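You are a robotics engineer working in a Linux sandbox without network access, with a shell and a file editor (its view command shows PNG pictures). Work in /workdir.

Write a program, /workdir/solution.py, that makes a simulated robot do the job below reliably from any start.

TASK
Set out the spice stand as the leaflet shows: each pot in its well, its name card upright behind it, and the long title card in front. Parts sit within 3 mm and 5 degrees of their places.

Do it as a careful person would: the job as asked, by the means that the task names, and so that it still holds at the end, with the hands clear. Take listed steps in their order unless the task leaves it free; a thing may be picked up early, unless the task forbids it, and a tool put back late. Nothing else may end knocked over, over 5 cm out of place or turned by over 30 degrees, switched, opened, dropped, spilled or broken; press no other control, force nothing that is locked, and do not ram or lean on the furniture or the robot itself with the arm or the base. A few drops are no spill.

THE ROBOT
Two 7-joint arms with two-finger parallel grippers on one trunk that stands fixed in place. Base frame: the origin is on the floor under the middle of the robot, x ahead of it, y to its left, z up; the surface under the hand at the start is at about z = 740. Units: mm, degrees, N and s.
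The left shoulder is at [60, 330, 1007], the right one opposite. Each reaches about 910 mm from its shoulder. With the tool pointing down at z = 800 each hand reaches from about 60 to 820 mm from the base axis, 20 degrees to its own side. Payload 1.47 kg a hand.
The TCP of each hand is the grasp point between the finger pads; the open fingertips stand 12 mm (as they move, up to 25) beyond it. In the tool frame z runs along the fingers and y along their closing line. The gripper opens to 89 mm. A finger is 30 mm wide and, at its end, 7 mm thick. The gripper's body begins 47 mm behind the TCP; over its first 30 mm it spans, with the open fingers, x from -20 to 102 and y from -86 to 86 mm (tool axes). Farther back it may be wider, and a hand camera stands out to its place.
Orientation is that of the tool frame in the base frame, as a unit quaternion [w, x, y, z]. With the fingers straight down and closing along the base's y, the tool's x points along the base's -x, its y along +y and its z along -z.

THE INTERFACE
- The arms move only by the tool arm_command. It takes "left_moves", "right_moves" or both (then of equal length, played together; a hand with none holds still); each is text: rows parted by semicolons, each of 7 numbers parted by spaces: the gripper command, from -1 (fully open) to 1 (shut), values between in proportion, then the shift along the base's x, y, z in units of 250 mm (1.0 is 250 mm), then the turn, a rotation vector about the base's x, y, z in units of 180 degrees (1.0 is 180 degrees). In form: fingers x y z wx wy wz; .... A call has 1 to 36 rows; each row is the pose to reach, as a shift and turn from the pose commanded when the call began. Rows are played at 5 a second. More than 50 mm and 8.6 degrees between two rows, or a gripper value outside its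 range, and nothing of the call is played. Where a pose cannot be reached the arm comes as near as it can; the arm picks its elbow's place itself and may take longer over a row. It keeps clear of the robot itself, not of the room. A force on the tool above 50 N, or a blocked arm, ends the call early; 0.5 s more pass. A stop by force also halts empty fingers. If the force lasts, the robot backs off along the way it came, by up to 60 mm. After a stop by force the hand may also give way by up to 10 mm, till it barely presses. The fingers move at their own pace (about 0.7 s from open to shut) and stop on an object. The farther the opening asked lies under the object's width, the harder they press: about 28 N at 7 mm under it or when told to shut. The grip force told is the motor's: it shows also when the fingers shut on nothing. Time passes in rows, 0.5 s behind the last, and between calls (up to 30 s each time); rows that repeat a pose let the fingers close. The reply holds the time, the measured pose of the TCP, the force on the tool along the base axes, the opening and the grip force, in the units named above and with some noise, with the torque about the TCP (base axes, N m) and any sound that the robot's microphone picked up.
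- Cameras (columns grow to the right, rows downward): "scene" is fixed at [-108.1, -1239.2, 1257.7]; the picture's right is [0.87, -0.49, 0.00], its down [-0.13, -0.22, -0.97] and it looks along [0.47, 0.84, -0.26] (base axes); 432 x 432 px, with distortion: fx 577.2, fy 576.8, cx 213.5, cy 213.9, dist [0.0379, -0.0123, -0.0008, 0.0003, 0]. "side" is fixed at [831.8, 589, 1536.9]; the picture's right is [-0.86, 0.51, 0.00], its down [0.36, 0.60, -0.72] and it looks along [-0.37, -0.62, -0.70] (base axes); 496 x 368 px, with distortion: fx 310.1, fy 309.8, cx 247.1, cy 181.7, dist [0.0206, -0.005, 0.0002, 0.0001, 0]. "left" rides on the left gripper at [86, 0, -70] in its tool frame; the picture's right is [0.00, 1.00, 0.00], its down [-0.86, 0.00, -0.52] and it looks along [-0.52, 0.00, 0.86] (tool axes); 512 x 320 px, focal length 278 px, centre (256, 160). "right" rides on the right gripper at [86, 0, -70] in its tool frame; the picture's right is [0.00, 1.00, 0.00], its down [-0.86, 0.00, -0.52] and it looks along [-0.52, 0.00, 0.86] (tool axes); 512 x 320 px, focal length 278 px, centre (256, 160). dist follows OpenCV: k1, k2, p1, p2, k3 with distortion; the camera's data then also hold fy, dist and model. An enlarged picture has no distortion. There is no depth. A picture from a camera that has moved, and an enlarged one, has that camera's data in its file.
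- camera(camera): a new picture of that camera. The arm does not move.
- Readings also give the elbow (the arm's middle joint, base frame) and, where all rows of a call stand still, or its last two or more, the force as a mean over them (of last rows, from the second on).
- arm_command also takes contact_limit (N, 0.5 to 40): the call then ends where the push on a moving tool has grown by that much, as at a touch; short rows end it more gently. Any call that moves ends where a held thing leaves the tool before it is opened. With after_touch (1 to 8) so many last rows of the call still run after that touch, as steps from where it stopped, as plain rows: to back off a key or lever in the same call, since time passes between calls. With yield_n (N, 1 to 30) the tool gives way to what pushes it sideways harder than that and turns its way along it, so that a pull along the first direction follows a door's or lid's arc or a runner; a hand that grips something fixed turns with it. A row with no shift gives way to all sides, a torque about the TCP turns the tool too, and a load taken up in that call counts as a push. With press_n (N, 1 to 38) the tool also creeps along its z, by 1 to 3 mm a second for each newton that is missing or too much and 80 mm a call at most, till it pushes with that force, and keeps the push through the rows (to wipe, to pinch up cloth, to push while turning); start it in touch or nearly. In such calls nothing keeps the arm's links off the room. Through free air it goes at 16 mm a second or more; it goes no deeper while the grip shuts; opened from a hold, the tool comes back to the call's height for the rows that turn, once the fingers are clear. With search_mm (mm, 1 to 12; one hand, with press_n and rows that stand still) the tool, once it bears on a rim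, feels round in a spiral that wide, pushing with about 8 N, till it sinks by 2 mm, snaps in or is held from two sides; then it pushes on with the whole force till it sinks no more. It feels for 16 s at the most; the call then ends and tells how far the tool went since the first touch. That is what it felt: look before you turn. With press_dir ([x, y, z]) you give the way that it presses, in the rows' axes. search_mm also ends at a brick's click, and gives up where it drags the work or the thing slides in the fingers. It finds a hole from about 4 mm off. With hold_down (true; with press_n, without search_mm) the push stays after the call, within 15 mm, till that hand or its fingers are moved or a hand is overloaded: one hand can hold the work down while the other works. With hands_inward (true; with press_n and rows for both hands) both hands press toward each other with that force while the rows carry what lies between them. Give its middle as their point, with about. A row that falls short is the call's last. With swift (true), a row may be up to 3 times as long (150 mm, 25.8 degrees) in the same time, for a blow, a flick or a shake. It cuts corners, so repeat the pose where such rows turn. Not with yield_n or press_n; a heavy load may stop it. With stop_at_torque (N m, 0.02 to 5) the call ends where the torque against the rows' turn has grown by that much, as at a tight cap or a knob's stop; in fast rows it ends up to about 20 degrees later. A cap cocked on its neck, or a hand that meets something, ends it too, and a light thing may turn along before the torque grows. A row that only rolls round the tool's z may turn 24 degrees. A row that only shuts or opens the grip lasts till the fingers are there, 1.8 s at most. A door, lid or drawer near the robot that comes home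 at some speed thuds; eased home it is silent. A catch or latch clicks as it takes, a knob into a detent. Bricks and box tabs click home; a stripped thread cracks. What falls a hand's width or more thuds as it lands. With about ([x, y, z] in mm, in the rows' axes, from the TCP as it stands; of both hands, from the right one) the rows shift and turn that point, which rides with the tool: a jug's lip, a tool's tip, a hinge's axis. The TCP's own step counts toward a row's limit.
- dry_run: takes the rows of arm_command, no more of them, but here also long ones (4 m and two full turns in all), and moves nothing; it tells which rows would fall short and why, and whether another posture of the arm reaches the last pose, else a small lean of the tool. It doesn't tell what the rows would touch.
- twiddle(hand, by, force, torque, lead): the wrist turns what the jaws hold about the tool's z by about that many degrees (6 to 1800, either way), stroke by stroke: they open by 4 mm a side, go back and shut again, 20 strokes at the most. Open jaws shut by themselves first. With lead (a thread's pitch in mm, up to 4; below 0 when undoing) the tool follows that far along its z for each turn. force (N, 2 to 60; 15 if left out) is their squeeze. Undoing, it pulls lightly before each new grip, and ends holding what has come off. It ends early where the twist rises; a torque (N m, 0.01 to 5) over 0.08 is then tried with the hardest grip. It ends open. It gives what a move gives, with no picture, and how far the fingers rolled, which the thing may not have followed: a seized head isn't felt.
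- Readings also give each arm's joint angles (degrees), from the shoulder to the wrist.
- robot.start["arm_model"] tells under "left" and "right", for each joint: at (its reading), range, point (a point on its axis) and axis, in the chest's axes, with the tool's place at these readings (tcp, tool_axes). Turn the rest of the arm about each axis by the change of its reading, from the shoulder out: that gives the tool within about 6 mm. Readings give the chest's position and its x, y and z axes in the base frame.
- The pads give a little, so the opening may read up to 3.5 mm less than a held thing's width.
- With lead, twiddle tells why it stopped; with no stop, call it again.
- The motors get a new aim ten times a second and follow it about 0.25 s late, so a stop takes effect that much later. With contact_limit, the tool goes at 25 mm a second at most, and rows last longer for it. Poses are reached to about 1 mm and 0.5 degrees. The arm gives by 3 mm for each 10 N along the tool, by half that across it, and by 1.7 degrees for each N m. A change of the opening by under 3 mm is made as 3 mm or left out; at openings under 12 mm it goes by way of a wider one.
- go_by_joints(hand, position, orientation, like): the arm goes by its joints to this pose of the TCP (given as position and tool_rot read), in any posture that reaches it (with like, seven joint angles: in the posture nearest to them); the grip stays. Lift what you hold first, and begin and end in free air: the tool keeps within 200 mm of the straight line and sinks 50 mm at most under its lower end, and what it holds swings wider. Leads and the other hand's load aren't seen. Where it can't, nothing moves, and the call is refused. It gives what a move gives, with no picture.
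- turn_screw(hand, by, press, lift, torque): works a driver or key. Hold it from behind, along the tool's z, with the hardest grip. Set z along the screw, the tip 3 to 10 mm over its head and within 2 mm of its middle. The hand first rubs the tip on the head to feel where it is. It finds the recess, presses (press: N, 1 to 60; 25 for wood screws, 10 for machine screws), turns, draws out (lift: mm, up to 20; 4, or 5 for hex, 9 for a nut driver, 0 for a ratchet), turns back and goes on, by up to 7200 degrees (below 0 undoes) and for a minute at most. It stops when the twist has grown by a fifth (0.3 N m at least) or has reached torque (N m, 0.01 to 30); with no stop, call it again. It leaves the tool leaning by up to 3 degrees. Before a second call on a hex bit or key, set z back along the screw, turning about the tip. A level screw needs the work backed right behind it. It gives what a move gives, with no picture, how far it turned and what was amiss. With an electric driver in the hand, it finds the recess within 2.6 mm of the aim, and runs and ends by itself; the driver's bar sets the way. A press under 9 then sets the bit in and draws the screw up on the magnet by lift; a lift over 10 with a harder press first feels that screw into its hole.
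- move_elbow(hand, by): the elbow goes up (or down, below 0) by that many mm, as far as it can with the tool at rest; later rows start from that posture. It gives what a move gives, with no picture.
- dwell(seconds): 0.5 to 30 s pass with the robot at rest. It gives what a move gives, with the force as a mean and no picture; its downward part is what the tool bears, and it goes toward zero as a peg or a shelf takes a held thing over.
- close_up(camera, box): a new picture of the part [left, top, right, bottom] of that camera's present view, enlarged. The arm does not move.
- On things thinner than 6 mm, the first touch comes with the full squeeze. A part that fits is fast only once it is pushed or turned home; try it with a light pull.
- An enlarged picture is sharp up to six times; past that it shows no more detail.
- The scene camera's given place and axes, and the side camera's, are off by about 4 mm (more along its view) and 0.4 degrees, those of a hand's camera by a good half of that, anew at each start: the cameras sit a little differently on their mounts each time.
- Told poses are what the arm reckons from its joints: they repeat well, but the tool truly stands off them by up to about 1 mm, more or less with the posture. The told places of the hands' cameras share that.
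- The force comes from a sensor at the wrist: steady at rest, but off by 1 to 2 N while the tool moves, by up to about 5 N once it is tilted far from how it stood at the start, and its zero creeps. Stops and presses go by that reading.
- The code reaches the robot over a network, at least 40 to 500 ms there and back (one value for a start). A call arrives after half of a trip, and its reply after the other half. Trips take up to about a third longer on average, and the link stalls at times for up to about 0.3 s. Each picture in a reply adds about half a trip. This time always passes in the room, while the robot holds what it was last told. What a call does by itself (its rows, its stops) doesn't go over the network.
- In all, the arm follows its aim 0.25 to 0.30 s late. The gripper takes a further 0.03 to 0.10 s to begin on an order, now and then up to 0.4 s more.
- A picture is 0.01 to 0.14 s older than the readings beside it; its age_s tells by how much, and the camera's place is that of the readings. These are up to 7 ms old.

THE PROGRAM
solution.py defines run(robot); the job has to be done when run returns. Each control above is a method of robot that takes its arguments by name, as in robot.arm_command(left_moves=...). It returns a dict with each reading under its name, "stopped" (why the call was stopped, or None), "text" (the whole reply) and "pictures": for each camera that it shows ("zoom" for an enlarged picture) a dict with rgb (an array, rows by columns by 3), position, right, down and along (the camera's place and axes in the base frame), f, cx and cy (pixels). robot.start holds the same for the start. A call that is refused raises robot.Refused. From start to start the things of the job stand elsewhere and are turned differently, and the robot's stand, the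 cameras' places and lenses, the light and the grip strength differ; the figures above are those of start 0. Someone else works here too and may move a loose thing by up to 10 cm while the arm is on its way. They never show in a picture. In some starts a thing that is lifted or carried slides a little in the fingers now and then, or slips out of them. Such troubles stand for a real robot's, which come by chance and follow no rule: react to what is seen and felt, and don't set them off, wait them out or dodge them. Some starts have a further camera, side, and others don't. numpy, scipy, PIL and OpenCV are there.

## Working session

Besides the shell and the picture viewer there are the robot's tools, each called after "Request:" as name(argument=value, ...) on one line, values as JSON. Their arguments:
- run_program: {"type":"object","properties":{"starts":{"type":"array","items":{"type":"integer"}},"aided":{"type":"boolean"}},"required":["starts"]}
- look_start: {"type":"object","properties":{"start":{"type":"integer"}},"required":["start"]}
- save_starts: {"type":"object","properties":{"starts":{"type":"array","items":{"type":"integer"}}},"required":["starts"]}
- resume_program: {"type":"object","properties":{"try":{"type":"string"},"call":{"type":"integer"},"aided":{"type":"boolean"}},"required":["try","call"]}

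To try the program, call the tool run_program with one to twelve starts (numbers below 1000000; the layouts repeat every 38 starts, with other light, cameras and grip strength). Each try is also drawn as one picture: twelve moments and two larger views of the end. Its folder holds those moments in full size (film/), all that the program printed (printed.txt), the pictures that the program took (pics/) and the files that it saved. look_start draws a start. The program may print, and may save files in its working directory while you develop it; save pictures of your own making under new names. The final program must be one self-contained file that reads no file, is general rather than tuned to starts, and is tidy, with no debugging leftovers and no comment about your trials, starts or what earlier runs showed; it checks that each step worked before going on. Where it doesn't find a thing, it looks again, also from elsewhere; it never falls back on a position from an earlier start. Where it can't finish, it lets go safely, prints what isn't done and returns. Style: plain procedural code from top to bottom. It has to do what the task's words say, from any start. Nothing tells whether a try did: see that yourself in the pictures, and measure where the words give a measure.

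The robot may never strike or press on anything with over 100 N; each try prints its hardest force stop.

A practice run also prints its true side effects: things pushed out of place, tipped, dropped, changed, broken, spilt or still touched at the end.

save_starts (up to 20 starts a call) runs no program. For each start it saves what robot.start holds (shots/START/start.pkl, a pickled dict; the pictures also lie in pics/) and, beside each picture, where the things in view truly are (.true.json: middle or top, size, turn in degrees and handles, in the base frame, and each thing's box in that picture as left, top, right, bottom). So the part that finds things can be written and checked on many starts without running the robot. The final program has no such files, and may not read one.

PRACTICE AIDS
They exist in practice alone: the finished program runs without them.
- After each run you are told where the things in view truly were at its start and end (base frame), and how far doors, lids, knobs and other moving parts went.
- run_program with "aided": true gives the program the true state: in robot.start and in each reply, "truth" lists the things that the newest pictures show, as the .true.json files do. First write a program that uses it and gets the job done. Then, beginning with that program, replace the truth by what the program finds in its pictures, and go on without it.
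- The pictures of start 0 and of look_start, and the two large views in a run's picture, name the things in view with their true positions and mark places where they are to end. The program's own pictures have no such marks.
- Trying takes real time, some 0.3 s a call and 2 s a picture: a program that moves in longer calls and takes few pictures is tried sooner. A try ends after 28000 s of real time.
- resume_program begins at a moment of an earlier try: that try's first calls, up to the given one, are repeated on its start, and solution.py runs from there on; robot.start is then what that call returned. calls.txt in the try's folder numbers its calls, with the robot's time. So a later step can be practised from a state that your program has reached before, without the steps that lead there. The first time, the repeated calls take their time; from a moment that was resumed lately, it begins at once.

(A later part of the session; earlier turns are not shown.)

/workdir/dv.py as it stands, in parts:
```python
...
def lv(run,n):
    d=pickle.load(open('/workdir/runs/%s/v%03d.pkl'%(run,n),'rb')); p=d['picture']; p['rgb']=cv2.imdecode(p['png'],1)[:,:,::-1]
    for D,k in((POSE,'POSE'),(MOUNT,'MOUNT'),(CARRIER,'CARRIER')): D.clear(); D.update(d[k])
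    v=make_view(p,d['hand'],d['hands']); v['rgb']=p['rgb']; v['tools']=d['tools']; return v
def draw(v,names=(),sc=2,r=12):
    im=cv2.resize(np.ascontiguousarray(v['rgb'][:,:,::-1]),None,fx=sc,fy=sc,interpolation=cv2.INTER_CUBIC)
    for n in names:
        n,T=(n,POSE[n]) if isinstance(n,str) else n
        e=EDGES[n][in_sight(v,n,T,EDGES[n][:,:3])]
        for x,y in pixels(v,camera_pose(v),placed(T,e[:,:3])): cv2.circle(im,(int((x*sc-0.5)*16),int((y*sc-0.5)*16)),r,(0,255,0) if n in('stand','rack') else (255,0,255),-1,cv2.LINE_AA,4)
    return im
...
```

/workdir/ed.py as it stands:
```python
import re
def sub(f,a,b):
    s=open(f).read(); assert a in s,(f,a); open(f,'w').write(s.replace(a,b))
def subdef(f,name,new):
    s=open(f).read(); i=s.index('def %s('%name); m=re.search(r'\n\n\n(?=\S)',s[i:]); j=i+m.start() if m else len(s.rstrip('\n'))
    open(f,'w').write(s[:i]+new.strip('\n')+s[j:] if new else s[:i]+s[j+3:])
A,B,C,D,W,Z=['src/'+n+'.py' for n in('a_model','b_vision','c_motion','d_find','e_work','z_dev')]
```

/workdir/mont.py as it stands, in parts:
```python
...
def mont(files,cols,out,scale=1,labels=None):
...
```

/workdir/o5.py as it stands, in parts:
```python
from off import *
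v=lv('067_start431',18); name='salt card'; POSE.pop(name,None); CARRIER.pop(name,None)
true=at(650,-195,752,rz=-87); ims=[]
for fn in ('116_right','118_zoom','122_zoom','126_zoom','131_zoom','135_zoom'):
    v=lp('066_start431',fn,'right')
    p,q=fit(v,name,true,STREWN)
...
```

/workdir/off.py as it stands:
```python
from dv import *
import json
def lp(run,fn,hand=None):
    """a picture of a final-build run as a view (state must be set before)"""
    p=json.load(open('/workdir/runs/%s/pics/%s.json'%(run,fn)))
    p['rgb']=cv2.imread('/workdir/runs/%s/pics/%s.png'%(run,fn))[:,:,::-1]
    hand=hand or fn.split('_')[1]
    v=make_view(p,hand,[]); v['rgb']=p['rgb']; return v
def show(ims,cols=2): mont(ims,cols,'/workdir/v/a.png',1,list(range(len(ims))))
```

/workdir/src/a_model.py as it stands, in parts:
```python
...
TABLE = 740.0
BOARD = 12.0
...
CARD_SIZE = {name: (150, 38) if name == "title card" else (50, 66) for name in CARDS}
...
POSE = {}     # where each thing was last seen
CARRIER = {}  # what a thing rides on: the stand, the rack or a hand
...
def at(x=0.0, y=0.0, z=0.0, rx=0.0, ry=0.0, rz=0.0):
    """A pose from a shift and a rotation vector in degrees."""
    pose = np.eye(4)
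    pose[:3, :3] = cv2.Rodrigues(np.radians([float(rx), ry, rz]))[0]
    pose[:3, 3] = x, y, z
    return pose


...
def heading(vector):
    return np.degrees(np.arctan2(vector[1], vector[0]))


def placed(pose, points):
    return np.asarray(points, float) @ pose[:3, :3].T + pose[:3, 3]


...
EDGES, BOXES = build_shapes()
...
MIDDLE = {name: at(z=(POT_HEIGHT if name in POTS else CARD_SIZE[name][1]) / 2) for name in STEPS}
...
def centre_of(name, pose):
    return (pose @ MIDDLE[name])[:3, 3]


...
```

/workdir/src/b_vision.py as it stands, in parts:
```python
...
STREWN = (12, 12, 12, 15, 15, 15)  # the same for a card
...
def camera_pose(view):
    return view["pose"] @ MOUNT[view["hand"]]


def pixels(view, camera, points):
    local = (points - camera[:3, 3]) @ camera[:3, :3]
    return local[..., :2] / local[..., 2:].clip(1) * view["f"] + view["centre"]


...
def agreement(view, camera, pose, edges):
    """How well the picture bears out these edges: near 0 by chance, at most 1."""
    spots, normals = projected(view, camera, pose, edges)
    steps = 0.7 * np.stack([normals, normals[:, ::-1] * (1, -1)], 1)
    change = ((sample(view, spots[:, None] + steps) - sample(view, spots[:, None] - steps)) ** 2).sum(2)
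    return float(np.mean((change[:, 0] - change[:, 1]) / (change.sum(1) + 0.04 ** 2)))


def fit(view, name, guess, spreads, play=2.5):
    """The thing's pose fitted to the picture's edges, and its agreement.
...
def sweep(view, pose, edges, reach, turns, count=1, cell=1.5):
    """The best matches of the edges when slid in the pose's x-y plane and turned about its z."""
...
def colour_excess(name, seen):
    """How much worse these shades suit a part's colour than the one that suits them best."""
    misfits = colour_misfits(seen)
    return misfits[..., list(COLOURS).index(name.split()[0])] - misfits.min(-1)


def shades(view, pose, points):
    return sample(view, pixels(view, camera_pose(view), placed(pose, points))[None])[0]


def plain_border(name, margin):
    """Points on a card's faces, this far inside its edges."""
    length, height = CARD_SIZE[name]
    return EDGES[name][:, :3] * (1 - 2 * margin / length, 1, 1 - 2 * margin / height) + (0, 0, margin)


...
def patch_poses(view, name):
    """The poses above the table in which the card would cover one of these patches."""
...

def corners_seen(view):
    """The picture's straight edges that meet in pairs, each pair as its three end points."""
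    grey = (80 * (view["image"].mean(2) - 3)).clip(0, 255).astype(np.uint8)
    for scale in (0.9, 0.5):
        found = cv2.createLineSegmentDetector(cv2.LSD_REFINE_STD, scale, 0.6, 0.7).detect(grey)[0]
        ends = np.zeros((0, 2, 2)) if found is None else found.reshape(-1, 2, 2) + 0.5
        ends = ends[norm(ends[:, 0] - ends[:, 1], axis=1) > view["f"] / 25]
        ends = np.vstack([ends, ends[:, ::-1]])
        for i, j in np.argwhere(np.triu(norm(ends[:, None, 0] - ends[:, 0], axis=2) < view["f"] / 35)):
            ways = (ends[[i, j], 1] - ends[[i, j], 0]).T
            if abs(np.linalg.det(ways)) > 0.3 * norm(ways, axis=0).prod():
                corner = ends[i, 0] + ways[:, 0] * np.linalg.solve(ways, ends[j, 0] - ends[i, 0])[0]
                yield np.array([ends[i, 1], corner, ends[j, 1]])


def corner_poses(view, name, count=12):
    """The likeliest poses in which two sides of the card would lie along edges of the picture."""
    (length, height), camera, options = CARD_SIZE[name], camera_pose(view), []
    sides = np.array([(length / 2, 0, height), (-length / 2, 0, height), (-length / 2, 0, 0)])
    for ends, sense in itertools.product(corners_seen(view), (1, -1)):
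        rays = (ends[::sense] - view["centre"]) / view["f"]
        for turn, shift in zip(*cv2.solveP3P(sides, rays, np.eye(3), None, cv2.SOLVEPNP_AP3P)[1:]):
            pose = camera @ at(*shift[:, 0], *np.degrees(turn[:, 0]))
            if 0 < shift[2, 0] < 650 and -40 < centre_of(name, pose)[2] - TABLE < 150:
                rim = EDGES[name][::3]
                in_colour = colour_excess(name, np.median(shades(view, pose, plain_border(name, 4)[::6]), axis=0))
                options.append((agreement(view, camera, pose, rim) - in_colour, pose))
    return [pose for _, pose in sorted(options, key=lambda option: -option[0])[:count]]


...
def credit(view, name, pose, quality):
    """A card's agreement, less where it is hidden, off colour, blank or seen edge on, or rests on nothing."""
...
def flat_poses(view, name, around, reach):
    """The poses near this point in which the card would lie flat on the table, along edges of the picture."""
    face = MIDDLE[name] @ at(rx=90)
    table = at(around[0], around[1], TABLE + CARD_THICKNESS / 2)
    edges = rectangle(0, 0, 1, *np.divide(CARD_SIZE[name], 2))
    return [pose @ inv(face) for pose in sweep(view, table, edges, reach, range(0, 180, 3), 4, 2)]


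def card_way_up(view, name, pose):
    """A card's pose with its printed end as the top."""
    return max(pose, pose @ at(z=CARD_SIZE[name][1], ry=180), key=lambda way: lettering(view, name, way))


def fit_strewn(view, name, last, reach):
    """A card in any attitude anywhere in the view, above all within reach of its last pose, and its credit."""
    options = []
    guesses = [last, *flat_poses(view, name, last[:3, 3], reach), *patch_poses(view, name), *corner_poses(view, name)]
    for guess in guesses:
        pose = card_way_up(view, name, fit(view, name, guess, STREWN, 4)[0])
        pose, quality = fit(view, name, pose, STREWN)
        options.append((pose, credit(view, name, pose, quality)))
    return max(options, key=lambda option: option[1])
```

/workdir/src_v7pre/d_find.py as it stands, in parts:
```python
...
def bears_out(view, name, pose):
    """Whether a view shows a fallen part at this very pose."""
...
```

View /workdir/v/a.png

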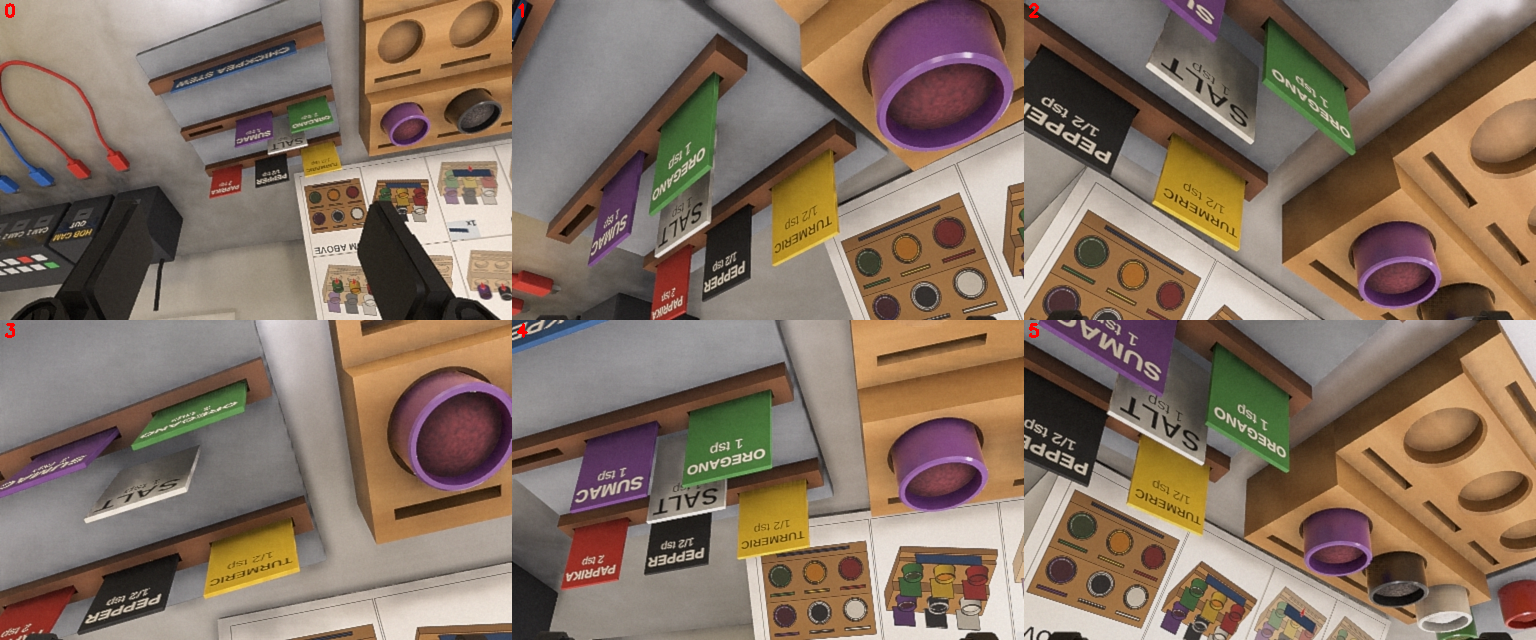

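```bash
cd /workdir && cat > p24.py <<'E'
from ed import *
subdef(B,'corners_seen','''
def straight_edges(view):
    """The two end points of each straight edge in the picture."""
    grey = (80 * (view["image"].mean(2) - 3)).clip(0, 255).astype(np.uint8)
    for scale in (0.9, 0.5):
        found = cv2.createLineSegmentDetector(cv2.LSD_REFINE_STD, scale, 0.6, 0.7).detect(grey)[0]
        if found is not None:
            yield from found.reshape(-1, 2, 2) + 0.5
''')
subdef(B,'corner_poses','''
def edge_poses(view, name, count=10):
    """The likeliest poses in which one side of the card would lie level, along a straight edge of the picture."""
    (length, height), camera, options = CARD_SIZE[name], camera_pose(view), []
    rim, border = EDGES[name][::3], plain_border(name, 4)[::6]
    sides = (length, at()), (height, at(z=length / 2, ry=90) @ inv(MIDDLE[name]))
    for ends, (size, side) in itertools.product(straight_edges(view), sides):
        rays = np.c_[(ends - view["centre"]) / view["f"], (1, 1)] @ camera[:3, :3].T
        rays /= np.maximum(-rays[:, 2:], 0.1)
        a, b = camera[:3, 3] + rays * (size - 1) / norm(rays[1] - rays[0])
        for tilt in range(0, 360, 10) if -10 < a[2] - TABLE < 120 else ():
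            pose = at(*(a + b) / 2, rz=heading(b - a)) @ at(rx=tilt) @ side
            if -12 < placed(pose, rim[:, :3])[:, 2].min() - TABLE < 65:
                doubt = colour_excess(name, np.median(shades(view, pose, border), axis=0))
                options.append((agreement(view, camera, pose, rim) - doubt, pose))
    return [pose for _, pose in sorted(options, key=lambda option: -option[0])[:count]]
''')
sub(B,'*corner_poses(view, name)','*edge_poses(view, name)')
E
python3 p24.py; cat > o4.py <<'E'
from off import *
v=lv('067_start431',18); name='salt card'; POSE.pop(name,None); CARRIER.pop(name,None)
true=at(649,-195,752,rz=-87); ims=[]
for fn in ('116_right','118_zoom','122_zoom','126_zoom','128_right','131_zoom','135_zoom','139_zoom','141_right'):
    v=lp('066_start431',fn,'right')
    p,q=fit(v,name,true,STREWN); t=time.time(); cs=list(straight_edges(v)); P=edge_poses(v,name,30); t=time.time()-t
    print(fn,'true fit q %.2f credit %.2f'%(q,credit(v,name,p,q)),len(cs),'%.1f s'%t,[round(norm(centre_of(name,x)-centre_of(name,true))) for x in P])
    pose,q=fit_strewn(v,name,at(628,-160,752,rz=-87),100); print('   found',centre_of(name,pose),q)
    im=draw(v,[(name,pose)],1)
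    for c in cs:
        if norm(c[0]-c[1])>20: cv2.polylines(im,[c.astype(np.int32)],False,(0,255,255))
    ims.append(im)
show(ims,3)
E
python3 o4.py
```

```text
116_right true fit q 0.78 credit 0.63 1191 1.3 s [92, 84, 210, 584, 600, 684, 137, 288, 155, 292, 501, 251, 604, 203, 140, 204, 240, 557, 271, 312, 307, 156, 761, 363, 124, 99, 247, 103, 124, 483]
   found [ 633.54 -277.58  804.48] 0.756275894313023
118_zoom true fit q 0.87 credit 0.67 956 0.6 s [88, 242, 175, 79, 126, 299, 95, 77, 241, 164, 89, 84, 134, 252, 97, 122, 127, 132, 118, 50, 123, 75, 54, 246, 142, 106, 243, 399, 70, 15]
   found [ 655.57 -234.8   782.91] 0.2623752379554442
122_zoom true fit q 0.86 credit 0.65 927 0.5 s [111, 106, 73, 87, 197, 168, 167, 87, 119, 88, 96, 151, 146, 128, 214, 69, 65, 217, 71, 205, 192, 199, 170, 152, 144, 72, 94, 119, 72, 154]
   found [ 583.33 -125.73  777.03] 0.31468783713798953
126_zoom true fit q 0.86 credit 0.45 724 0.3 s [87, 78, 78, 79, 83, 225, 90, 227, 52, 101, 106, 30, 28, 182, 176, 43, 88, 113, 153, 56, 179, 157, 158, 103, 188, 153, 107, 61, 55, 106]
   found [ 663.77 -154.01  759.21] 0.37285488859891697
128_right true fit q 0.75 credit 0.27 1298 1.2 s [727, 427, 99, 751, 107, 592, 170, 322, 550, 334, 138, 618, 220, 349, 71, 342, 323, 144, 428, 198, 49, 110, 182, 750, 121, 414, 392, 274, 414, 488]
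   found [ 623.53 -139.94  821.11] 0.5956899992209128
131_zoom true fit q 0.86 credit 0.66 910 0.6 s [336, 207, 182, 201, 76, 335, 130, 336, 202, 351, 318, 201, 190, 206, 188, 242, 97, 449, 107, 137, 151, 156, 130, 88, 28, 91, 86, 146, 58, 396]
   found [ 748.95 -115.    774.95] 0.40932458452455933
135_zoom true fit q 0.87 credit 0.65 1193 0.7 s [304, 404, 452, 305, 461, 328, 181, 383, 107, 171, 401, 416, 326, 374, 465, 77, 429, 355, 381, 408, 451, 318, 435, 344, 173, 342, 98, 236, 330, 492]
   found [777.91 142.18 776.14] 0.4407634475658583
139_zoom true fit q 0.85 credit -0.04 519 0.3 s [43, 42, 63, 65, 71, 47, 46, 71, 50, 27, 72, 65, 79, 242, 125, 125, 127, 97, 39, 172, 107, 27, 68, 110, 39, 112, 34, 123, 51, 57]
   found [ 627.62 -147.98  783.13] 0.15892832246953142
141_right true fit q 0.80 credit 0.60 1245 1.0 s [558, 123, 882, 399, 409, 756, 121, 188, 453, 482, 388, 408, 588, 371, 315, 823, 146, 328, 916, 327, 240, 198, 121, 603, 791, 206, 71, 86, 883, 658]
   found [878.72  94.35 761.71] 0.6043573021888733
```

View /workdir/v/a.png

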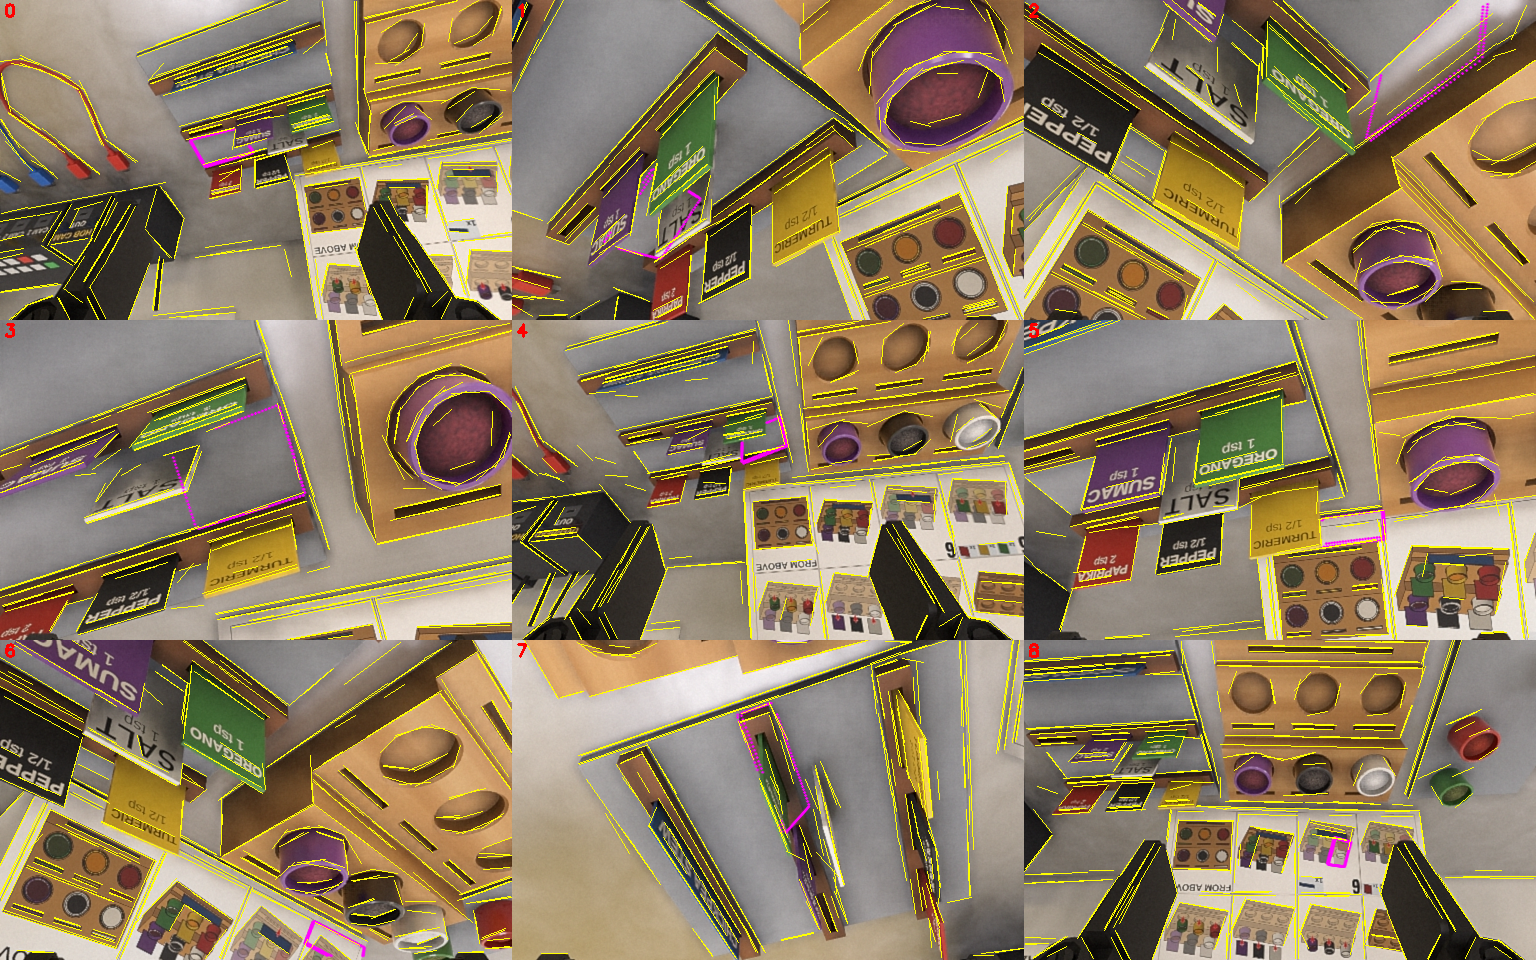

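```bash
cd /workdir && cat > o6.py <<'E'
from off import *
def edge_poses(view, name, around, reach, count, blur, gain, step):
    (length, height), camera, options = CARD_SIZE[name], camera_pose(view), []
    rim, border = EDGES[name][::3], plain_border(name, 4)[::6]
    soft = dict(view, image=gain * cv2.GaussianBlur(view["image"], (0, 0), blur))
    sides = (length, at()), (height, at(z=length / 2, ry=90) @ inv(MIDDLE[name]))
    for ends, (size, side) in itertools.product(straight_edges(view), sides):
        rays = np.c_[(ends - view["centre"]) / view["f"], (1, 1)] @ camera[:3, :3].T
        rays /= np.maximum(-rays[:, 2:], 0.1)
        a, b = camera[:3, 3] + rays * (size - 1) / norm(rays[1] - rays[0])
        best=[]
        for tilt in range(0, 360, step) if -10 < a[2] - TABLE < 120 and norm((a+b)[:2]/2-around[:2])<reach else ():
            pose = at(*(a + b) / 2, rz=heading(b - a)) @ at(rx=tilt) @ side
            if -12 < placed(pose, rim[:, :3])[:, 2].min() - TABLE < 65:
                doubt = colour_excess(name, np.median(shades(view, pose, border), axis=0))
                best.append((agreement(soft, camera, pose, rim) - doubt, pose))
        options+=sorted(best, key=lambda option: -option[0])[:1]
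    return sorted(options, key=lambda option: -option[0])[:count],len(options)
v=lv('067_start431',18); name='salt card'; POSE.pop(name,None); CARRIER.pop(name,None)
true=at(649,-195,752,rz=-87); ims=[]
for fn in ('116_right','118_zoom','122_zoom','126_zoom','131_zoom','135_zoom','141_right'):
    v=lp('066_start431',fn,'right')
    for blur,gain,step in ((1,2,5),(2,4,5)):
        t=time.time(); P,n=edge_poses(v,name,np.array([628,-160]),100 if 'zoom' in fn else 250,40,blur,gain,step); t=time.time()-t
        e=[round(norm(centre_of(name,x)-centre_of(name,true))) for s,x in P]
        good=[(i,e[i],round(P[i][0],2),round(credit(v,name,*fit(v,name,card_way_up(v,name,fit(v,name,P[i][1],STREWN,4)[0]),STREWN)),2)) for i in range(len(P)) if e[i]<25]
        print(fn,blur,n,'%.1f s'%t,round(P[0][0],2),good)
E
python3 o6.py
```

```text
116_right 1 106 0.9 s 0.98 [(29, 24, np.float64(0.63), np.float64(-0.15)), (31, 23, np.float64(0.61), np.float64(-0.14))]
116_right 2 106 0.9 s 0.99 [(29, 24, np.float64(0.63), np.float64(-0.15)), (30, 23, np.float64(0.62), np.float64(-0.14))]
118_zoom 1 52 0.5 s 0.79 [(5, 22, np.float64(0.63), np.float64(0.03)), (6, 15, np.float64(0.6), np.float64(0.0)), (10, 22, np.float64(0.58), np.float64(-0.02)), (22, 24, np.float64(0.44), np.float64(0.17))]
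118_zoom 2 52 0.5 s 0.93 [(5, 22, np.float64(0.71), np.float64(0.03)), (7, 15, np.float64(0.69), np.float64(0.0)), (11, 22, np.float64(0.65), np.float64(-0.02))]
122_zoom 1 42 0.4 s 0.86 []
122_zoom 2 42 0.4 s 0.8 []
126_zoom 1 31 0.3 s 0.93 [(13, 10, np.float64(0.57), np.float64(-0.11)), (16, 10, np.float64(0.53), np.float64(-0.11))]
126_zoom 2 31 0.3 s 0.96 [(14, 10, np.float64(0.59), np.float64(-0.11)), (16, 10, np.float64(0.58), np.float64(-0.11))]
131_zoom 1 48 0.4 s 0.73 [(15, 23, np.float64(0.49), np.float64(0.01))]
131_zoom 2 48 0.5 s 0.75 [(16, 23, np.float64(0.56), np.float64(0.01))]
135_zoom 1 40 0.4 s 0.77 [(7, 23, np.float64(0.62), np.float64(0.05))]
135_zoom 2 40 0.4 s 0.89 [(9, 23, np.float64(0.69), np.float64(0.05))]
141_right 1 93 0.8 s 0.97 []
141_right 2 93 0.8 s 0.98 []
```

```bash
cd /workdir && python3 - <<'E'
s=open('o6.py').read()
s=s.replace("if -12 < placed(pose, rim[:, :3])[:, 2].min() - TABLE < 65:","if -12 < placed(pose, rim[:, :3])[:, 2].min() - TABLE < 65 and abs(pose[:3,1]@(a-camera[:3,3]))>0.3*norm(a-camera[:3,3]):")
s=s.replace("round(P[i][0],2),round(credit(v,name,*fit(v,name,card_way_up(v,name,fit(v,name,P[i][1],STREWN,4)[0]),STREWN)),2))","'%.2f'%P[i][0],'%.2f'%credit(v,name,*fit(v,name,card_way_up(v,name,fit(v,name,P[i][1],STREWN,4)[0]),STREWN)))")
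open('o6.py','w').write(s)
E
python3 o6.py
```

```text
116_right 1 106 0.8 s 0.6 [(39, 19, '0.34', '0.36')]
116_right 2 106 0.8 s 0.63 []
118_zoom 1 50 0.4 s 0.52 [(0, 14, '0.52', '0.36'), (2, 21, '0.45', '0.40'), (4, 24, '0.44', '0.17'), (7, 13, '0.43', '0.16')]
118_zoom 2 50 0.4 s 0.55 [(0, 18, '0.55', '0.41'), (1, 14, '0.55', '0.36'), (3, 13, '0.54', '0.16'), (7, 24, '0.50', '0.17')]
122_zoom 1 42 0.3 s 0.56 []
122_zoom 2 42 0.3 s 0.58 []
126_zoom 1 31 0.3 s 0.51 [(12, 5, '0.36', '0.45'), (19, 24, '0.27', '-0.16')]
126_zoom 2 31 0.3 s 0.55 [(10, 5, '0.42', '0.45'), (16, 2, '0.35', '0.45')]
131_zoom 1 48 0.4 s 0.49 [(10, 3, '0.40', '0.60')]
131_zoom 2 48 0.4 s 0.53 [(9, 3, '0.44', '0.60'), (30, 21, '0.29', '0.06')]
135_zoom 1 39 0.3 s 0.5 [(7, 16, '0.38', '0.38'), (11, 5, '0.35', '0.65')]
135_zoom 2 39 0.3 s 0.54 [(5, 5, '0.43', '0.66'), (10, 5, '0.40', '0.65')]
141_right 1 92 0.7 s 0.67 [(1, 20, '0.61', '0.41'), (6, 10, '0.52', '0.46')]
141_right 2 92 0.7 s 0.63 [(4, 20, '0.59', '0.41'), (16, 10, '0.49', '0.46')]
```

```bash
cd /workdir && cat > o7.py <<'E'
from off import *
def balanced_poses(view, name, around, reach,count):
    top = EDGES[name][EDGES[name][:, 2] > CARD_SIZE[name][1] - 0.1]
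    top = EDGES[name][np.abs(EDGES[name][:, 3]) > 0.9]
    top = np.vstack([top, top[top[:,2]>1]])
    return [pose for z in (TABLE, TABLE + BOARD)
            for pose in sweep(view, at(*around[:2], z), top, reach, range(0, 180, 2), count)]
v=lv('067_start431',18); name='salt card'; POSE.pop(name,None); CARRIER.pop(name,None)
true=at(649,-195,752,rz=-87); ims=[]
for fn in ('116_right','118_zoom','122_zoom','126_zoom','131_zoom','135_zoom','141_right'):
    v=lp('066_start431',fn,'right')
    t=time.time(); P=balanced_poses(v,name,np.array([628,-160]),100 if 'zoom' in fn else 250,40); t=time.time()-t
    e=[round(norm(centre_of(name,x)-centre_of(name,true))) for x in P]
    good=[(i,e[i],'%.2f'%credit(v,name,*fit(v,name,card_way_up(v,name,fit(v,name,P[i],STREWN,4)[0]),STREWN))) for i in range(len(P)) if e[i]<20]
    print(fn,'%.1f s'%t,good)
E
python3 o7.py
```

```text
116_right 1.2 s []
118_zoom 0.2 s [(10, 17, '0.04'), (12, 18, '0.01'), (24, 17, '-0.03'), (46, 14, '0.03'), (48, 17, '0.00'), (54, 14, '0.35'), (58, 3, '0.50'), (60, 15, '-0.05')]
122_zoom 0.2 s [(5, 16, '0.19'), (47, 8, '0.36'), (49, 10, '0.18'), (59, 16, '0.08')]
126_zoom 0.2 s [(31, 13, '0.14'), (69, 1, '0.45')]
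131_zoom 0.2 s [(29, 19, '0.32'), (75, 2, '0.65'), (76, 10, '0.04')]
135_zoom 0.2 s [(10, 17, '0.66'), (22, 19, '0.12'), (56, 2, '0.65'), (63, 12, '0.12')]
141_right 0.9 s [(23, 18, '0.29'), (72, 9, '0.20'), (77, 10, '0.11')]
```

```bash
cd /workdir && cat > o8.py <<'E'
from off import *
v=lv('067_start431',18); name='salt card'; POSE.pop(name,None); CARRIER.pop(name,None)
true=at(649.1,-195,751.6,rz=-87.2); ims=[]
for fn in ('118_zoom','122_zoom','126_zoom','131_zoom','135_zoom'):
    v=lp('066_start431',fn,'right'); camera=camera_pose(v)
    tp=pixels(v,camera,placed(true,[(-25,0,66),(25,0,66)]))
    print(fn,tp.ravel())
    for ends in straight_edges(v):
        if norm(ends.mean(0)-tp.mean(0))<25 and norm(ends[0]-ends[1])>40:
            rays = np.c_[(ends - v["centre"]) / v["f"], (1, 1)] @ camera[:3, :3].T
            rays /= np.maximum(-rays[:, 2:], 0.1)
            a, b = camera[:3, 3] + rays * 49 / norm(rays[1] - rays[0])
            print('   ',ends.ravel(),(a+b)/2)
E
python3 o8.py
```

```text
118_zoom [197.62 221.01 144.89 256.76]
    [142.4  262.7  189.63 229.06] [ 652.91 -205.07  816.2 ]
    [194.53 218.53 144.42 252.8 ] [ 651.56 -200.69  812.11]
    [192.88 218.59 144.33 251.79] [ 655.1  -207.03  807.57]
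122_zoom [228.17 142.17 122.58  63.65]
    [216.84 128.39 162.75  87.83] [ 721.05 -147.7   674.05]
    [157.1   93.36 205.89 129.66] [ 745.83 -140.47  640.01]
126_zoom [186.95 168.72  85.54 200.78]
    [ 87.33 203.13 187.26 171.8 ] [ 649.94 -194.48  819.09]
    [168.78 169.32  84.22 197.65] [ 657.89 -211.57  785.45]
    [ 86.7  202.96 185.64 171.93] [ 650.44 -195.67  817.2 ]
131_zoom [214.05 187.23 136.16 202.84]
    [136.43 204.56 213.17 189.42] [ 648.76 -194.88  819.25]
    [135.29 204.41 198.01 192.1 ] [ 692.08 -222.54  784.98]
135_zoom [179.28 143.81  84.42  91.61]
    [ 82.14  93.53 176.7  145.53] [ 647.72 -196.69  820.91]
    [151.58 126.78 114.56 106.06] [880.97 -85.96 573.31]
    [ 84.74  94.87 175.73 145.08] [ 653.23 -193.75  815.22]
```

```bash
cd /workdir && cat > p25.py <<'E'
from ed import *
subdef(B,'edge_poses','''
def level_edges(view, size):
    """The middle and the heading that each straight edge of the picture has if it is level and this long."""
    camera, grey = camera_pose(view), (80 * (view["image"].mean(2) - 3)).clip(0, 255).astype(np.uint8)
    for scale in (0.9, 0.5):
        found = cv2.createLineSegmentDetector(cv2.LSD_REFINE_STD, scale, 0.6, 0.7).detect(grey)[0]
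        for ends in () if found is None else found.reshape(-1, 2, 2) + 0.5:
            rays = np.c_[(ends - view["centre"]) / view["f"], (1, 1)] @ camera[:3, :3].T
            rays /= np.maximum(-rays[:, 2:], 0.1)
            a, b = camera[:3, 3] + rays * (size - 1) / norm(rays[1] - rays[0])
            yield at(*(a + b) / 2, rz=heading(b - a))


def edge_poses(view, name, around, reach):
    """The likeliest poses near this point in which a side of the card would lie along an edge of the picture."""
    (length, height), camera, options = CARD_SIZE[name], camera_pose(view), []
    rim, border = EDGES[name][::3], plain_border(name, 4)[::6]
    soft = dict(view, image=4 * cv2.GaussianBlur(view["image"], (0, 0), 2))

    def merit(pose):
        ray = placed(inv(pose), camera[:3, 3])
        if not -12 < placed(pose, rim[:, :3])[:, 2].min() - TABLE < 65 or abs(ray[1]) < 0.3 * norm(ray):
            return -1
        return agreement(soft, camera, pose, rim) - colour_excess(name, np.median(shades(view, pose, border), axis=0))

    for size, side in ((length, at()), (height, at(z=length / 2, ry=90) @ inv(MIDDLE[name]))):
        for edge in level_edges(view, size):
            if -10 < edge[2, 3] - TABLE < 120 and norm(edge[:2, 3] - around[:2]) < reach:
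                options.append(max((edge @ at(rx=tilt) @ side for tilt in range(0, 360, 5)), key=merit))
    return sorted(options, key=merit)[-16:]
''')
subdef(B,'straight_edges','')
subdef(B,'fit_strewn','''
def fit_strewn(view, name, last, reach):
    """A card in any attitude anywhere in the view, above all within reach of its last pose, and its credit."""
    options, area = [], (view, name, last[:3, 3], reach)
    for guess in [last, *flat_poses(*area), *edge_poses(*area), *patch_poses(view, name)]:
        pose = card_way_up(view, name, fit(view, name, guess, STREWN, 4)[0])
        pose, quality = fit(view, name, pose, STREWN)
        options.append((pose, credit(view, name, pose, quality)))
    return max(options, key=lambda option: option[1])
''')
E
python3 p25.py; cat > o4.py <<'E'
from off import *
v=lv('067_start431',18); name='salt card'; POSE.pop(name,None); CARRIER.pop(name,None)
true=at(649,-195,752,rz=-87); ims=[]
for fn in ('116_right','118_zoom','122_zoom','126_zoom','128_right','131_zoom','135_zoom','139_zoom','141_right'):
    v=lp('066_start431',fn,'right'); t=time.time()
    pose,q=fit_strewn(v,name,at(628,-160,752,rz=-87),100 if 'zoom' in fn else 250); print(fn,'   found',centre_of(name,pose),'%.2f %.1f s'%(q,time.time()-t), bears_out(v,name,true))
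E
python3 o4.py; (timeout 1500 python3 e22.py > e22.txt 2>&1 &) ; cat runs/066_start427/printed.txt; ls runs/066_start427/pics | grep png | tr '\n' ' '; ls runs/067_start427 | head -50 | tr '\n' ' '
```

```text
116_right    found [ 633.54 -277.58  804.48] 0.76 5.4 s True
118_zoom    found [ 649.3  -195.78  781.4 ] 0.41 3.8 s True
122_zoom    found [ 583.33 -125.73  777.03] 0.31 3.7 s True
126_zoom    found [ 641.37 -146.54  784.37] 0.47 3.2 s False
128_right    found [ 623.53 -139.94  821.11] 0.60 6.3 s False
131_zoom    found [ 661.51 -201.51  781.08] 0.60 5.3 s True
135_zoom    found [ 654.06 -192.86  785.5 ] 0.66 5.7 s True
139_zoom    found [ 546.84 -218.28  794.27] 0.23 3.0 s False
141_right    found [ 649.8  -147.32  773.62] 0.70 6.8 s True
Trouble: the pots were not all found.
Trouble: the pots were not all found.
Trouble: the salt card could not be seated as it lay in the fingers.
Trouble: the salt card could not be seated as it lay in the fingers.
Trouble: the salt card could not be seated as it lay in the fingers.
Trouble: the salt card could not be seated as it lay in the fingers.
Trouble: the salt card could not be seated as it lay in the fingers.
Not finished: the trouble does not go away.
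Not in place: salt card, pepper card, sumac card, paprika pot, turmeric pot, oregano pot, paprika card, turmeric card, oregano card, title card
000_left.png 000_right.png 000_scene.png 000_side.png 006_left.png 009_left.png 012_left.png 016_left.png 019_left.png 021_left.png 024_left.png 026_left.png 030_left.png 034_left.png 037_left.png 040_left.png 044_left.png 046_left.png 049_left.png 051_left.png 054_left.png 058_left.png 062_left.png 065_left.png 068_left.png 072_left.png 076_right.png 078_right.png 081_right.png 085_right.png 089_left.png 096_left.png 098_left.png 101_left.png 110_left.png 117_left.png 119_left.png 121_left.png 130_left.png 137_left.png 139_left.png 148_left.png 155_left.png 158_right.png 167_right.png 168_zoom.png 174_left.png 179_right.png 180_zoom.png 186_left.png 190_right.png 191_zoom.png 197_left.png 202_right.png 203_zoom.png 208_left.png 213_right.png 214_zoom.png calls.txt film film.png log.txt pics printed.txt solution.py v001.pkl v002.pkl v003.pkl v004.pkl v005.pkl v006.pkl v007.pkl v008.pkl v009.pkl v010.pkl v011.pkl v012.pkl v013.pkl v014.pkl v015.pkl v016.pkl v017.pkl v018.pkl v019.pkl v020.pkl v021.pkl v022.pkl v023.pkl v024.pkl v025.pkl v026.pkl v027.pkl v028.pkl v029.pkl v030.pkl v031.pkl v032.pkl v033.pkl v034.pkl v035.pkl v036.pkl v037.pkl v038.pkl v039.pkl v040.pkl v041.pkl v042.pkl v043.pkl 
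```

```bash
cd /workdir && cat > o9.py <<'E'
from off import *
ims=[cv2.imread('runs/066_start427/pics/%s.png'%f) for f in ('016_left','019_left','168_zoom','167_right')]
mont([cv2.resize(i,None,fx=1.5,fy=1.5) for i in ims],2,'v/a.png',1,[0,1,2,3])
E
python3 o9.py; head -c 2500 runs/067_start427/log.txt; cat src/z_dev.py
```

```text
   6.1   park left [ 560.  480. 1020.] [ -16.    8.   -0.   98.    0.   73. -122.] 
   8.9   park right [ 560. -480. 1020.] [ -18.    8.    2.   98.   -0.   74. -122.] 
   8.9   park right [ 560. -480. 1020.] [ -18.    8.    2.   98.   -0.   74. -122.] 
  12.7   mv l [ 531.   20. 1025.] e [ 0.1 -0.3  0.2] 0.3 sl 138 roll 33 w 88.8 F [0. 0. 0.] j [13 10 26]  
  12.7   fit v1 stand [615.5 -93.6 740.    0.    0.  -87.2] q 0.91
  18.3   mv l [607. -87. 928.] e [-0.5 -0.1  0.2] 0.1 sl 32 roll 117 w 88.8 F [-0.  0.  0.] j [28 46 17]  
  24.8   mv l [606. -87. 929.] e [-0.  -0.6 -0.2] 0.2 sl 32 roll 302 w 88.8 F [-0.  0.  0.] j [ 45  46 -14]  
  24.8   fit v1 stand [616.3 -94.1 738.4   0.1  -0.1 -87.2] q 0.92
  24.8   fit v2 stand [622.6 -92.9 738.    0.6  -0.4 -87.2] q 0.89
  24.8   fit v3 stand [615.7 -87.8 737.6  -0.   -0.3 -87.2] q 0.88
  24.8 MOUNT left [ 2.23  3.62 -0.42  0.16  0.37 -0.27]
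  24.8   park right [ 560. -480. 1020.] [ -18.    8.    2.   98.   -0.   73. -122.] 
  34.5   mv l [ 502.  134. 1025.] e [-0.1 -0.5 -0.3] 0.2 sl 207 roll 34 w 88.8 F [-0.  0.  0.] j [21 -7  6]  
  34.5   fit v4 pot board [633.9 143.5 740.    0.    0.   94.4] q 0.57
  34.5   park right [ 560. -480. 1020.] [ -18.    8.    2.   98.   -0.   73. -122.] 
  37.3   mv l [ 507.  244. 1025.] e [0.1 0.2 0.1] 0.2 sl 231 roll 31 w 88.8 F [-0. -0.  0.] j [ 15 -12  -1]  
  37.3   fit v5 pot board [634.5 141.6 740.    0.    0.   94.4] q 0.63
  37.3   park right [ 560. -480. 1020.] [ -18.    8.    2.   98.   -0.   73. -122.] 
  40.4   mv l [ 500.   25. 1025.] e [-0.1 -0.3  0.3] 0.1 sl 162 roll 35 w 88.8 F [0. 0. 0.] j [27  4 11]  
  40.4   fit v6 pot board [633.8 143.1 740.    0.    0.   94.7] q 0.70
  40.4   park right [ 560. -480. 1020.] [ -18.    8.    2.   98.   -0.   73. -122.] 
  43.3   mv l [ 370.  155. 1024.] e [0.1 0.  0.6] 0.1 sl 307 roll 29 w 88.8 F [0. 0. 0.] j [ 29 -32   4]  
  43.3   fit v7 pot board [633.4 142.1 740.    0.    0.   94.6] q 0.62
  43.3   park right [ 560. -480. 1020.] [ -18.    8.    2.   98.   -0.   73. -122.] 
  46.2   mv l [ 562.  134. 1025.] e [-0.1 -0.2  0.2] 0.3 sl 160 roll 31 w 88.8 F [-0.  0.  0.] j [24  4  0]  
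  46.2   fit v8 pot board [633.8 142.4 740.    0.    0.   94.2] q 0.54
  46.2 POTS missing ['pepper pot'] {'salt': [558.0, 96.0, 752.0], 'suma': [710.0, 191.0, 752.0], 'papr': [638.0, 103.0, 752.0], 'turm': [552.0, 178.0, 752.0], 'oreg': [697.0, 127.0, 752.0]} True
Trouble: the pots were not all found.
  46.2 REGROUP None lost {}  left joints 

# ======== development only
import pickle as _pk, time as _tm, traceback as _tb
np.set_printoptions(precision=2, suppress=True, linewidth=200)
_D = {"n": 0, "truth": {}}
def _wrap(fname, after=None, before=None):
    f = globals()[fname]
    def g(*a, **k):
        if before: before(*a, **k)
        r = f(*a, **k)
        if after: after(r, *a, **k)
        return r
    globals()[fname] = g
def _clock(): return "%6.1f" % ROBOT["readings"].get("clock", 0)
def _mv(r, hand, *goals, **k):
    R = ROBOT["readings"]; e = parts(inv(goals[-1]) @ tool(hand)) if goals else np.zeros(6)
    print(_clock(), "  mv", hand[0], tool(hand)[:3, 3].round(), "e", e[:3].round(1), round(norm(e[3:]), 1), "sl %d roll %d w %.1f" % (slack(hand, tool(hand)), roll(hand, tool(hand)), width(hand)),
          "F", np.round(R[hand + "_wrist_force"], 0), "j", np.round(R[hand + "_joint angles"][:3]).astype(int), R["stopped"] or "", "SOUND " + R["text"][-200:] if "thud" in R["text"] or "click" in R["text"] else "")
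_wrap("move", _mv)
_wrap("park", lambda r, h: print(_clock(), "  park", h, tool(h)[:3, 3].round(), np.round(ROBOT["readings"][h + "_joint angles"]), ROBOT["readings"]["stopped"] or ""))
_make = make_view
def make_view(picture, hand, hands):
    v = _make(picture, hand, hands); _D["n"] += 1; v["n"] = _D["n"]
    d = {k: picture[k] for k in ("position", "right", "down", "along", "f", "cx", "cy")}
    d["png"] = cv2.imencode(".png", np.array(picture["rgb"])[:, :, ::-1])[1]
    _pk.dump(dict(picture=d, hand=hand, hands=hands, POSE=dict(POSE), MOUNT=dict(MOUNT), CARRIER=dict(CARRIER), tools={h: tool(h) for h in SHOULDER}), open("v%03d.pkl" % v["n"], "wb"))
    return v
def _bf(r, view, name, *a, **k):
  import sys
  if a[1][0] != 12 and sys._getframe(2).f_code.co_name != "fit_in_well" and sys._getframe(3).f_code.co_name != "find_cards" or name == "rack": print(_clock(), "  fit v%d" % view["n"], name, parts(r[0]).round(1), "q %.2f" % r[1])
_wrap("best_fit", _bf)
def _f(r, view, name, guess, *a, **k):
    import sys
    if sys._getframe(2).f_code.co_name in ("still_there", "measure_held", "fit_in_well", "take"):
        print(_clock(), "  fit v%d" % view["n"], name, "d", parts(inv(guess) @ r[0]).round(1), "q %.2f" % r[1])
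_wrap("fit", _f)
_wrap("calibrate", lambda r, h, *a: print(_clock(), "MOUNT", h, parts(MOUNT[h])))
_wrap("plan_pull", lambda r: print(_clock(), "PULL", r))
_wrap("find_pots", lambda r, *a: print(_clock(), "POTS missing", r, {n[:4]: POSE[n][:3, 3].round().tolist() for n in POTS if n in POSE}, "pot board" in POSE))
_wrap("set_part", None, lambda n, *a: print(_clock(), "PART", n))
def _tr(name):
    t = ROBOT["readings"].get("truth", []); t = t["things"] if isinstance(t, dict) else t
    name = {"title card": "long title card"}.get(name, name.replace(" card", " name card"))
    return next(("TRUE tilt %s" % x["tilt"] for x in t if x["name"] == name), "")
_wrap("how_it_sits", lambda r, v, n: print(_clock(), "SITS v%d" % v["n"], n, r, parts(inv(POSE["stand"] @ SEAT[n]) @ POSE[n]).round(1) if n in POSE else "", _tr(n)))
_wrap("inspect", lambda r: print(_clock(), "INSPECT", r))
_wrap("straighten", None, lambda n: print(_clock(), "STRAIGHTEN", n))
_wrap("regroup", None, lambda: print(_clock(), "REGROUP", ROBOT["readings"]["stopped"], "lost", {k: v[:3, 3].round() for k, v in LOST.items()}, ROBOT["readings"]["text"].split("right_elbow")[1].split("chest position")[0][25:].replace("\n", " ")))
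def _tt(name):
    t = ROBOT["readings"].get("truth", []); t = t["things"] if isinstance(t, dict) else t
    name = {"title card": "long title card"}.get(name, name.replace(" card", " name card"))
    return next(("TRUE %s %s" % (x["centre"], x["tilt"]) for x in t if x["name"] == name), "")
def _pt(P, n): return "%s tilt %d top %d" % ((P @ MIDDLE[n])[:3, 3].round(), np.degrees(np.arccos(P[2, 2].clip(-1, 1))), heading(P[:, 2]))
for _f in ("fit_tumbled", "fit_strewn"): _wrap(_f, lambda r, v, n, *c: print(_clock(), "TUMBLED v%d" % v["n"], n, _pt(r[0], n), "q %.2f" % r[1], colour_doubt(v, n, r[0]) < ALIKE, _tt(n)))
_wrap("plan_righting", lambda r, h, n, p, o: print(_clock(), "RIGHTING", h, o, "cost %d" % r[0], "take", r[1][:3, 3].round(), r[1][:3, 2], "put", r[2][:3, 3].round(), r[2][:3, 2]))
_mh = measure_held
def measure_held(name, *a):
    b = POSE[name]; r = _mh(name, *a); print(_clock(), "HELD", name, parts(inv(b) @ POSE[name])); return r
_wrap("lower", lambda r, *a, **k: print(_clock(), "  lower short %.1f" % r))
def _verdict():
    t = {}
    for c in ("scene", "right", "left"):
        r = ROBOT["robot"].camera(camera=c).get("truth")
        if r is None: return ""
        t.update({x["name"]: x for x in (r["things"] if isinstance(r, dict) else r)})
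    t = {**_D["truth"], **t}
    if "spice stand" not in t: return "no stand"
    S = at(*t["spice stand"]["centre"][:2], 740, rz=t["spice stand"]["yaw"]); bad = []; worst = 0
    for n in STEPS:
        x = t.get({"title card": "long title card"}.get(n, n.replace(" card", " name card")))
        if not x: bad.append(n + "?"); continue
        e = placed(inv(S @ SEAT[n]), x["centre"]) - (0, 0, 19 if n in POTS else CARD_SIZE[n][1] / 2); worst = max(worst, norm(e))
        if norm(e) > 3 or x["tilt"] > 2: bad.append("%s %s tilt %s" % (n, e.round(), x["tilt"]))
    return "VERDICT %s worst %.1f" % (bad or "ok", worst)
_arm = {}
def _keep(r, hand, *a):
    ROBOT["robot"]; t = ROBOT["readings"].get("truth")
    if t is not None: _D["truth"].update({x["name"]: x for x in (t["things"] if isinstance(t, dict) else t)})
_wrap("move", lambda r, hand, *a, **k: _keep(r, hand))
_wrap("park", lambda r, hand: _keep(r, hand))
_run = run
def run(robot):
    import sys, io
    out = sys.stdout; log = open("log.txt", "w"); sys.stdout = log; t = _tm.time()
    try:
        _run(robot)
    except Exception:
        _tb.print_exc(file=log); print("EXC", _tb.format_exc().splitlines()[-1], file=log)
    finally:
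        sys.stdout = out; log.close()
    L = open("log.txt").read().splitlines()
    print("real %.0f s" % (_tm.time() - t), [l.split("INSPECT")[1] for l in L if "INSPECT" in l], "straighten", sum("STRAIGHTEN" in l for l in L), [l[:90] for l in L if l.startswith(("Trouble", "Not", "EXC", "The"))], _verdict())

_wrap("plan_slide", lambda r, n, *t: print(_clock(), "SLIDE", n, _pt(POSE[n], n), "op %d" % r[0], r[1][:3, 3].round(), r[1][:3, 2], "roll %d" % roll("right", r[1]), "by", (r[2] - r[1])[:2, 3].round()))
_wrap("plan_last_slide", lambda r, n: print(_clock(), "LASTSLIDE", n, r[1][:3, 3].round(), "turn %d" % parts(inv(r[1]) @ r[2])[5], "to", r[3][:3, 3].round()))
_wrap("feel_table_edge", lambda r: print(_clock(), "EDGE", ROBOT["edge"]))
_wrap("plan_face_grip", lambda r, n: r and print(_clock(), "FACEGRIP", r[1][:3, 3].round(), r[1][:3, 2], r[1][:3, 0], "in card", (inv(r[0]) @ r[1])[:3, 3].round(), (inv(r[0]) @ r[1])[:3, 2], "seat %d" % seating_cost(n, inv(r[0]) @ r[1])))
_wrap("put_down", None, lambda h, n, *a: print(_clock(), "PUTDOWN", n))
_wrap("recover_card", lambda r, n: print(_clock(), "RECOVERED", n, CARRIER.get(n)))
_T0 = _tm.time()
class _Late(Exception): pass
def _dog(*a, **k):
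    if _tm.time() - _T0 > 1800: raise _Late("watchdog")
_wrap("take_view", None, _dog)
```

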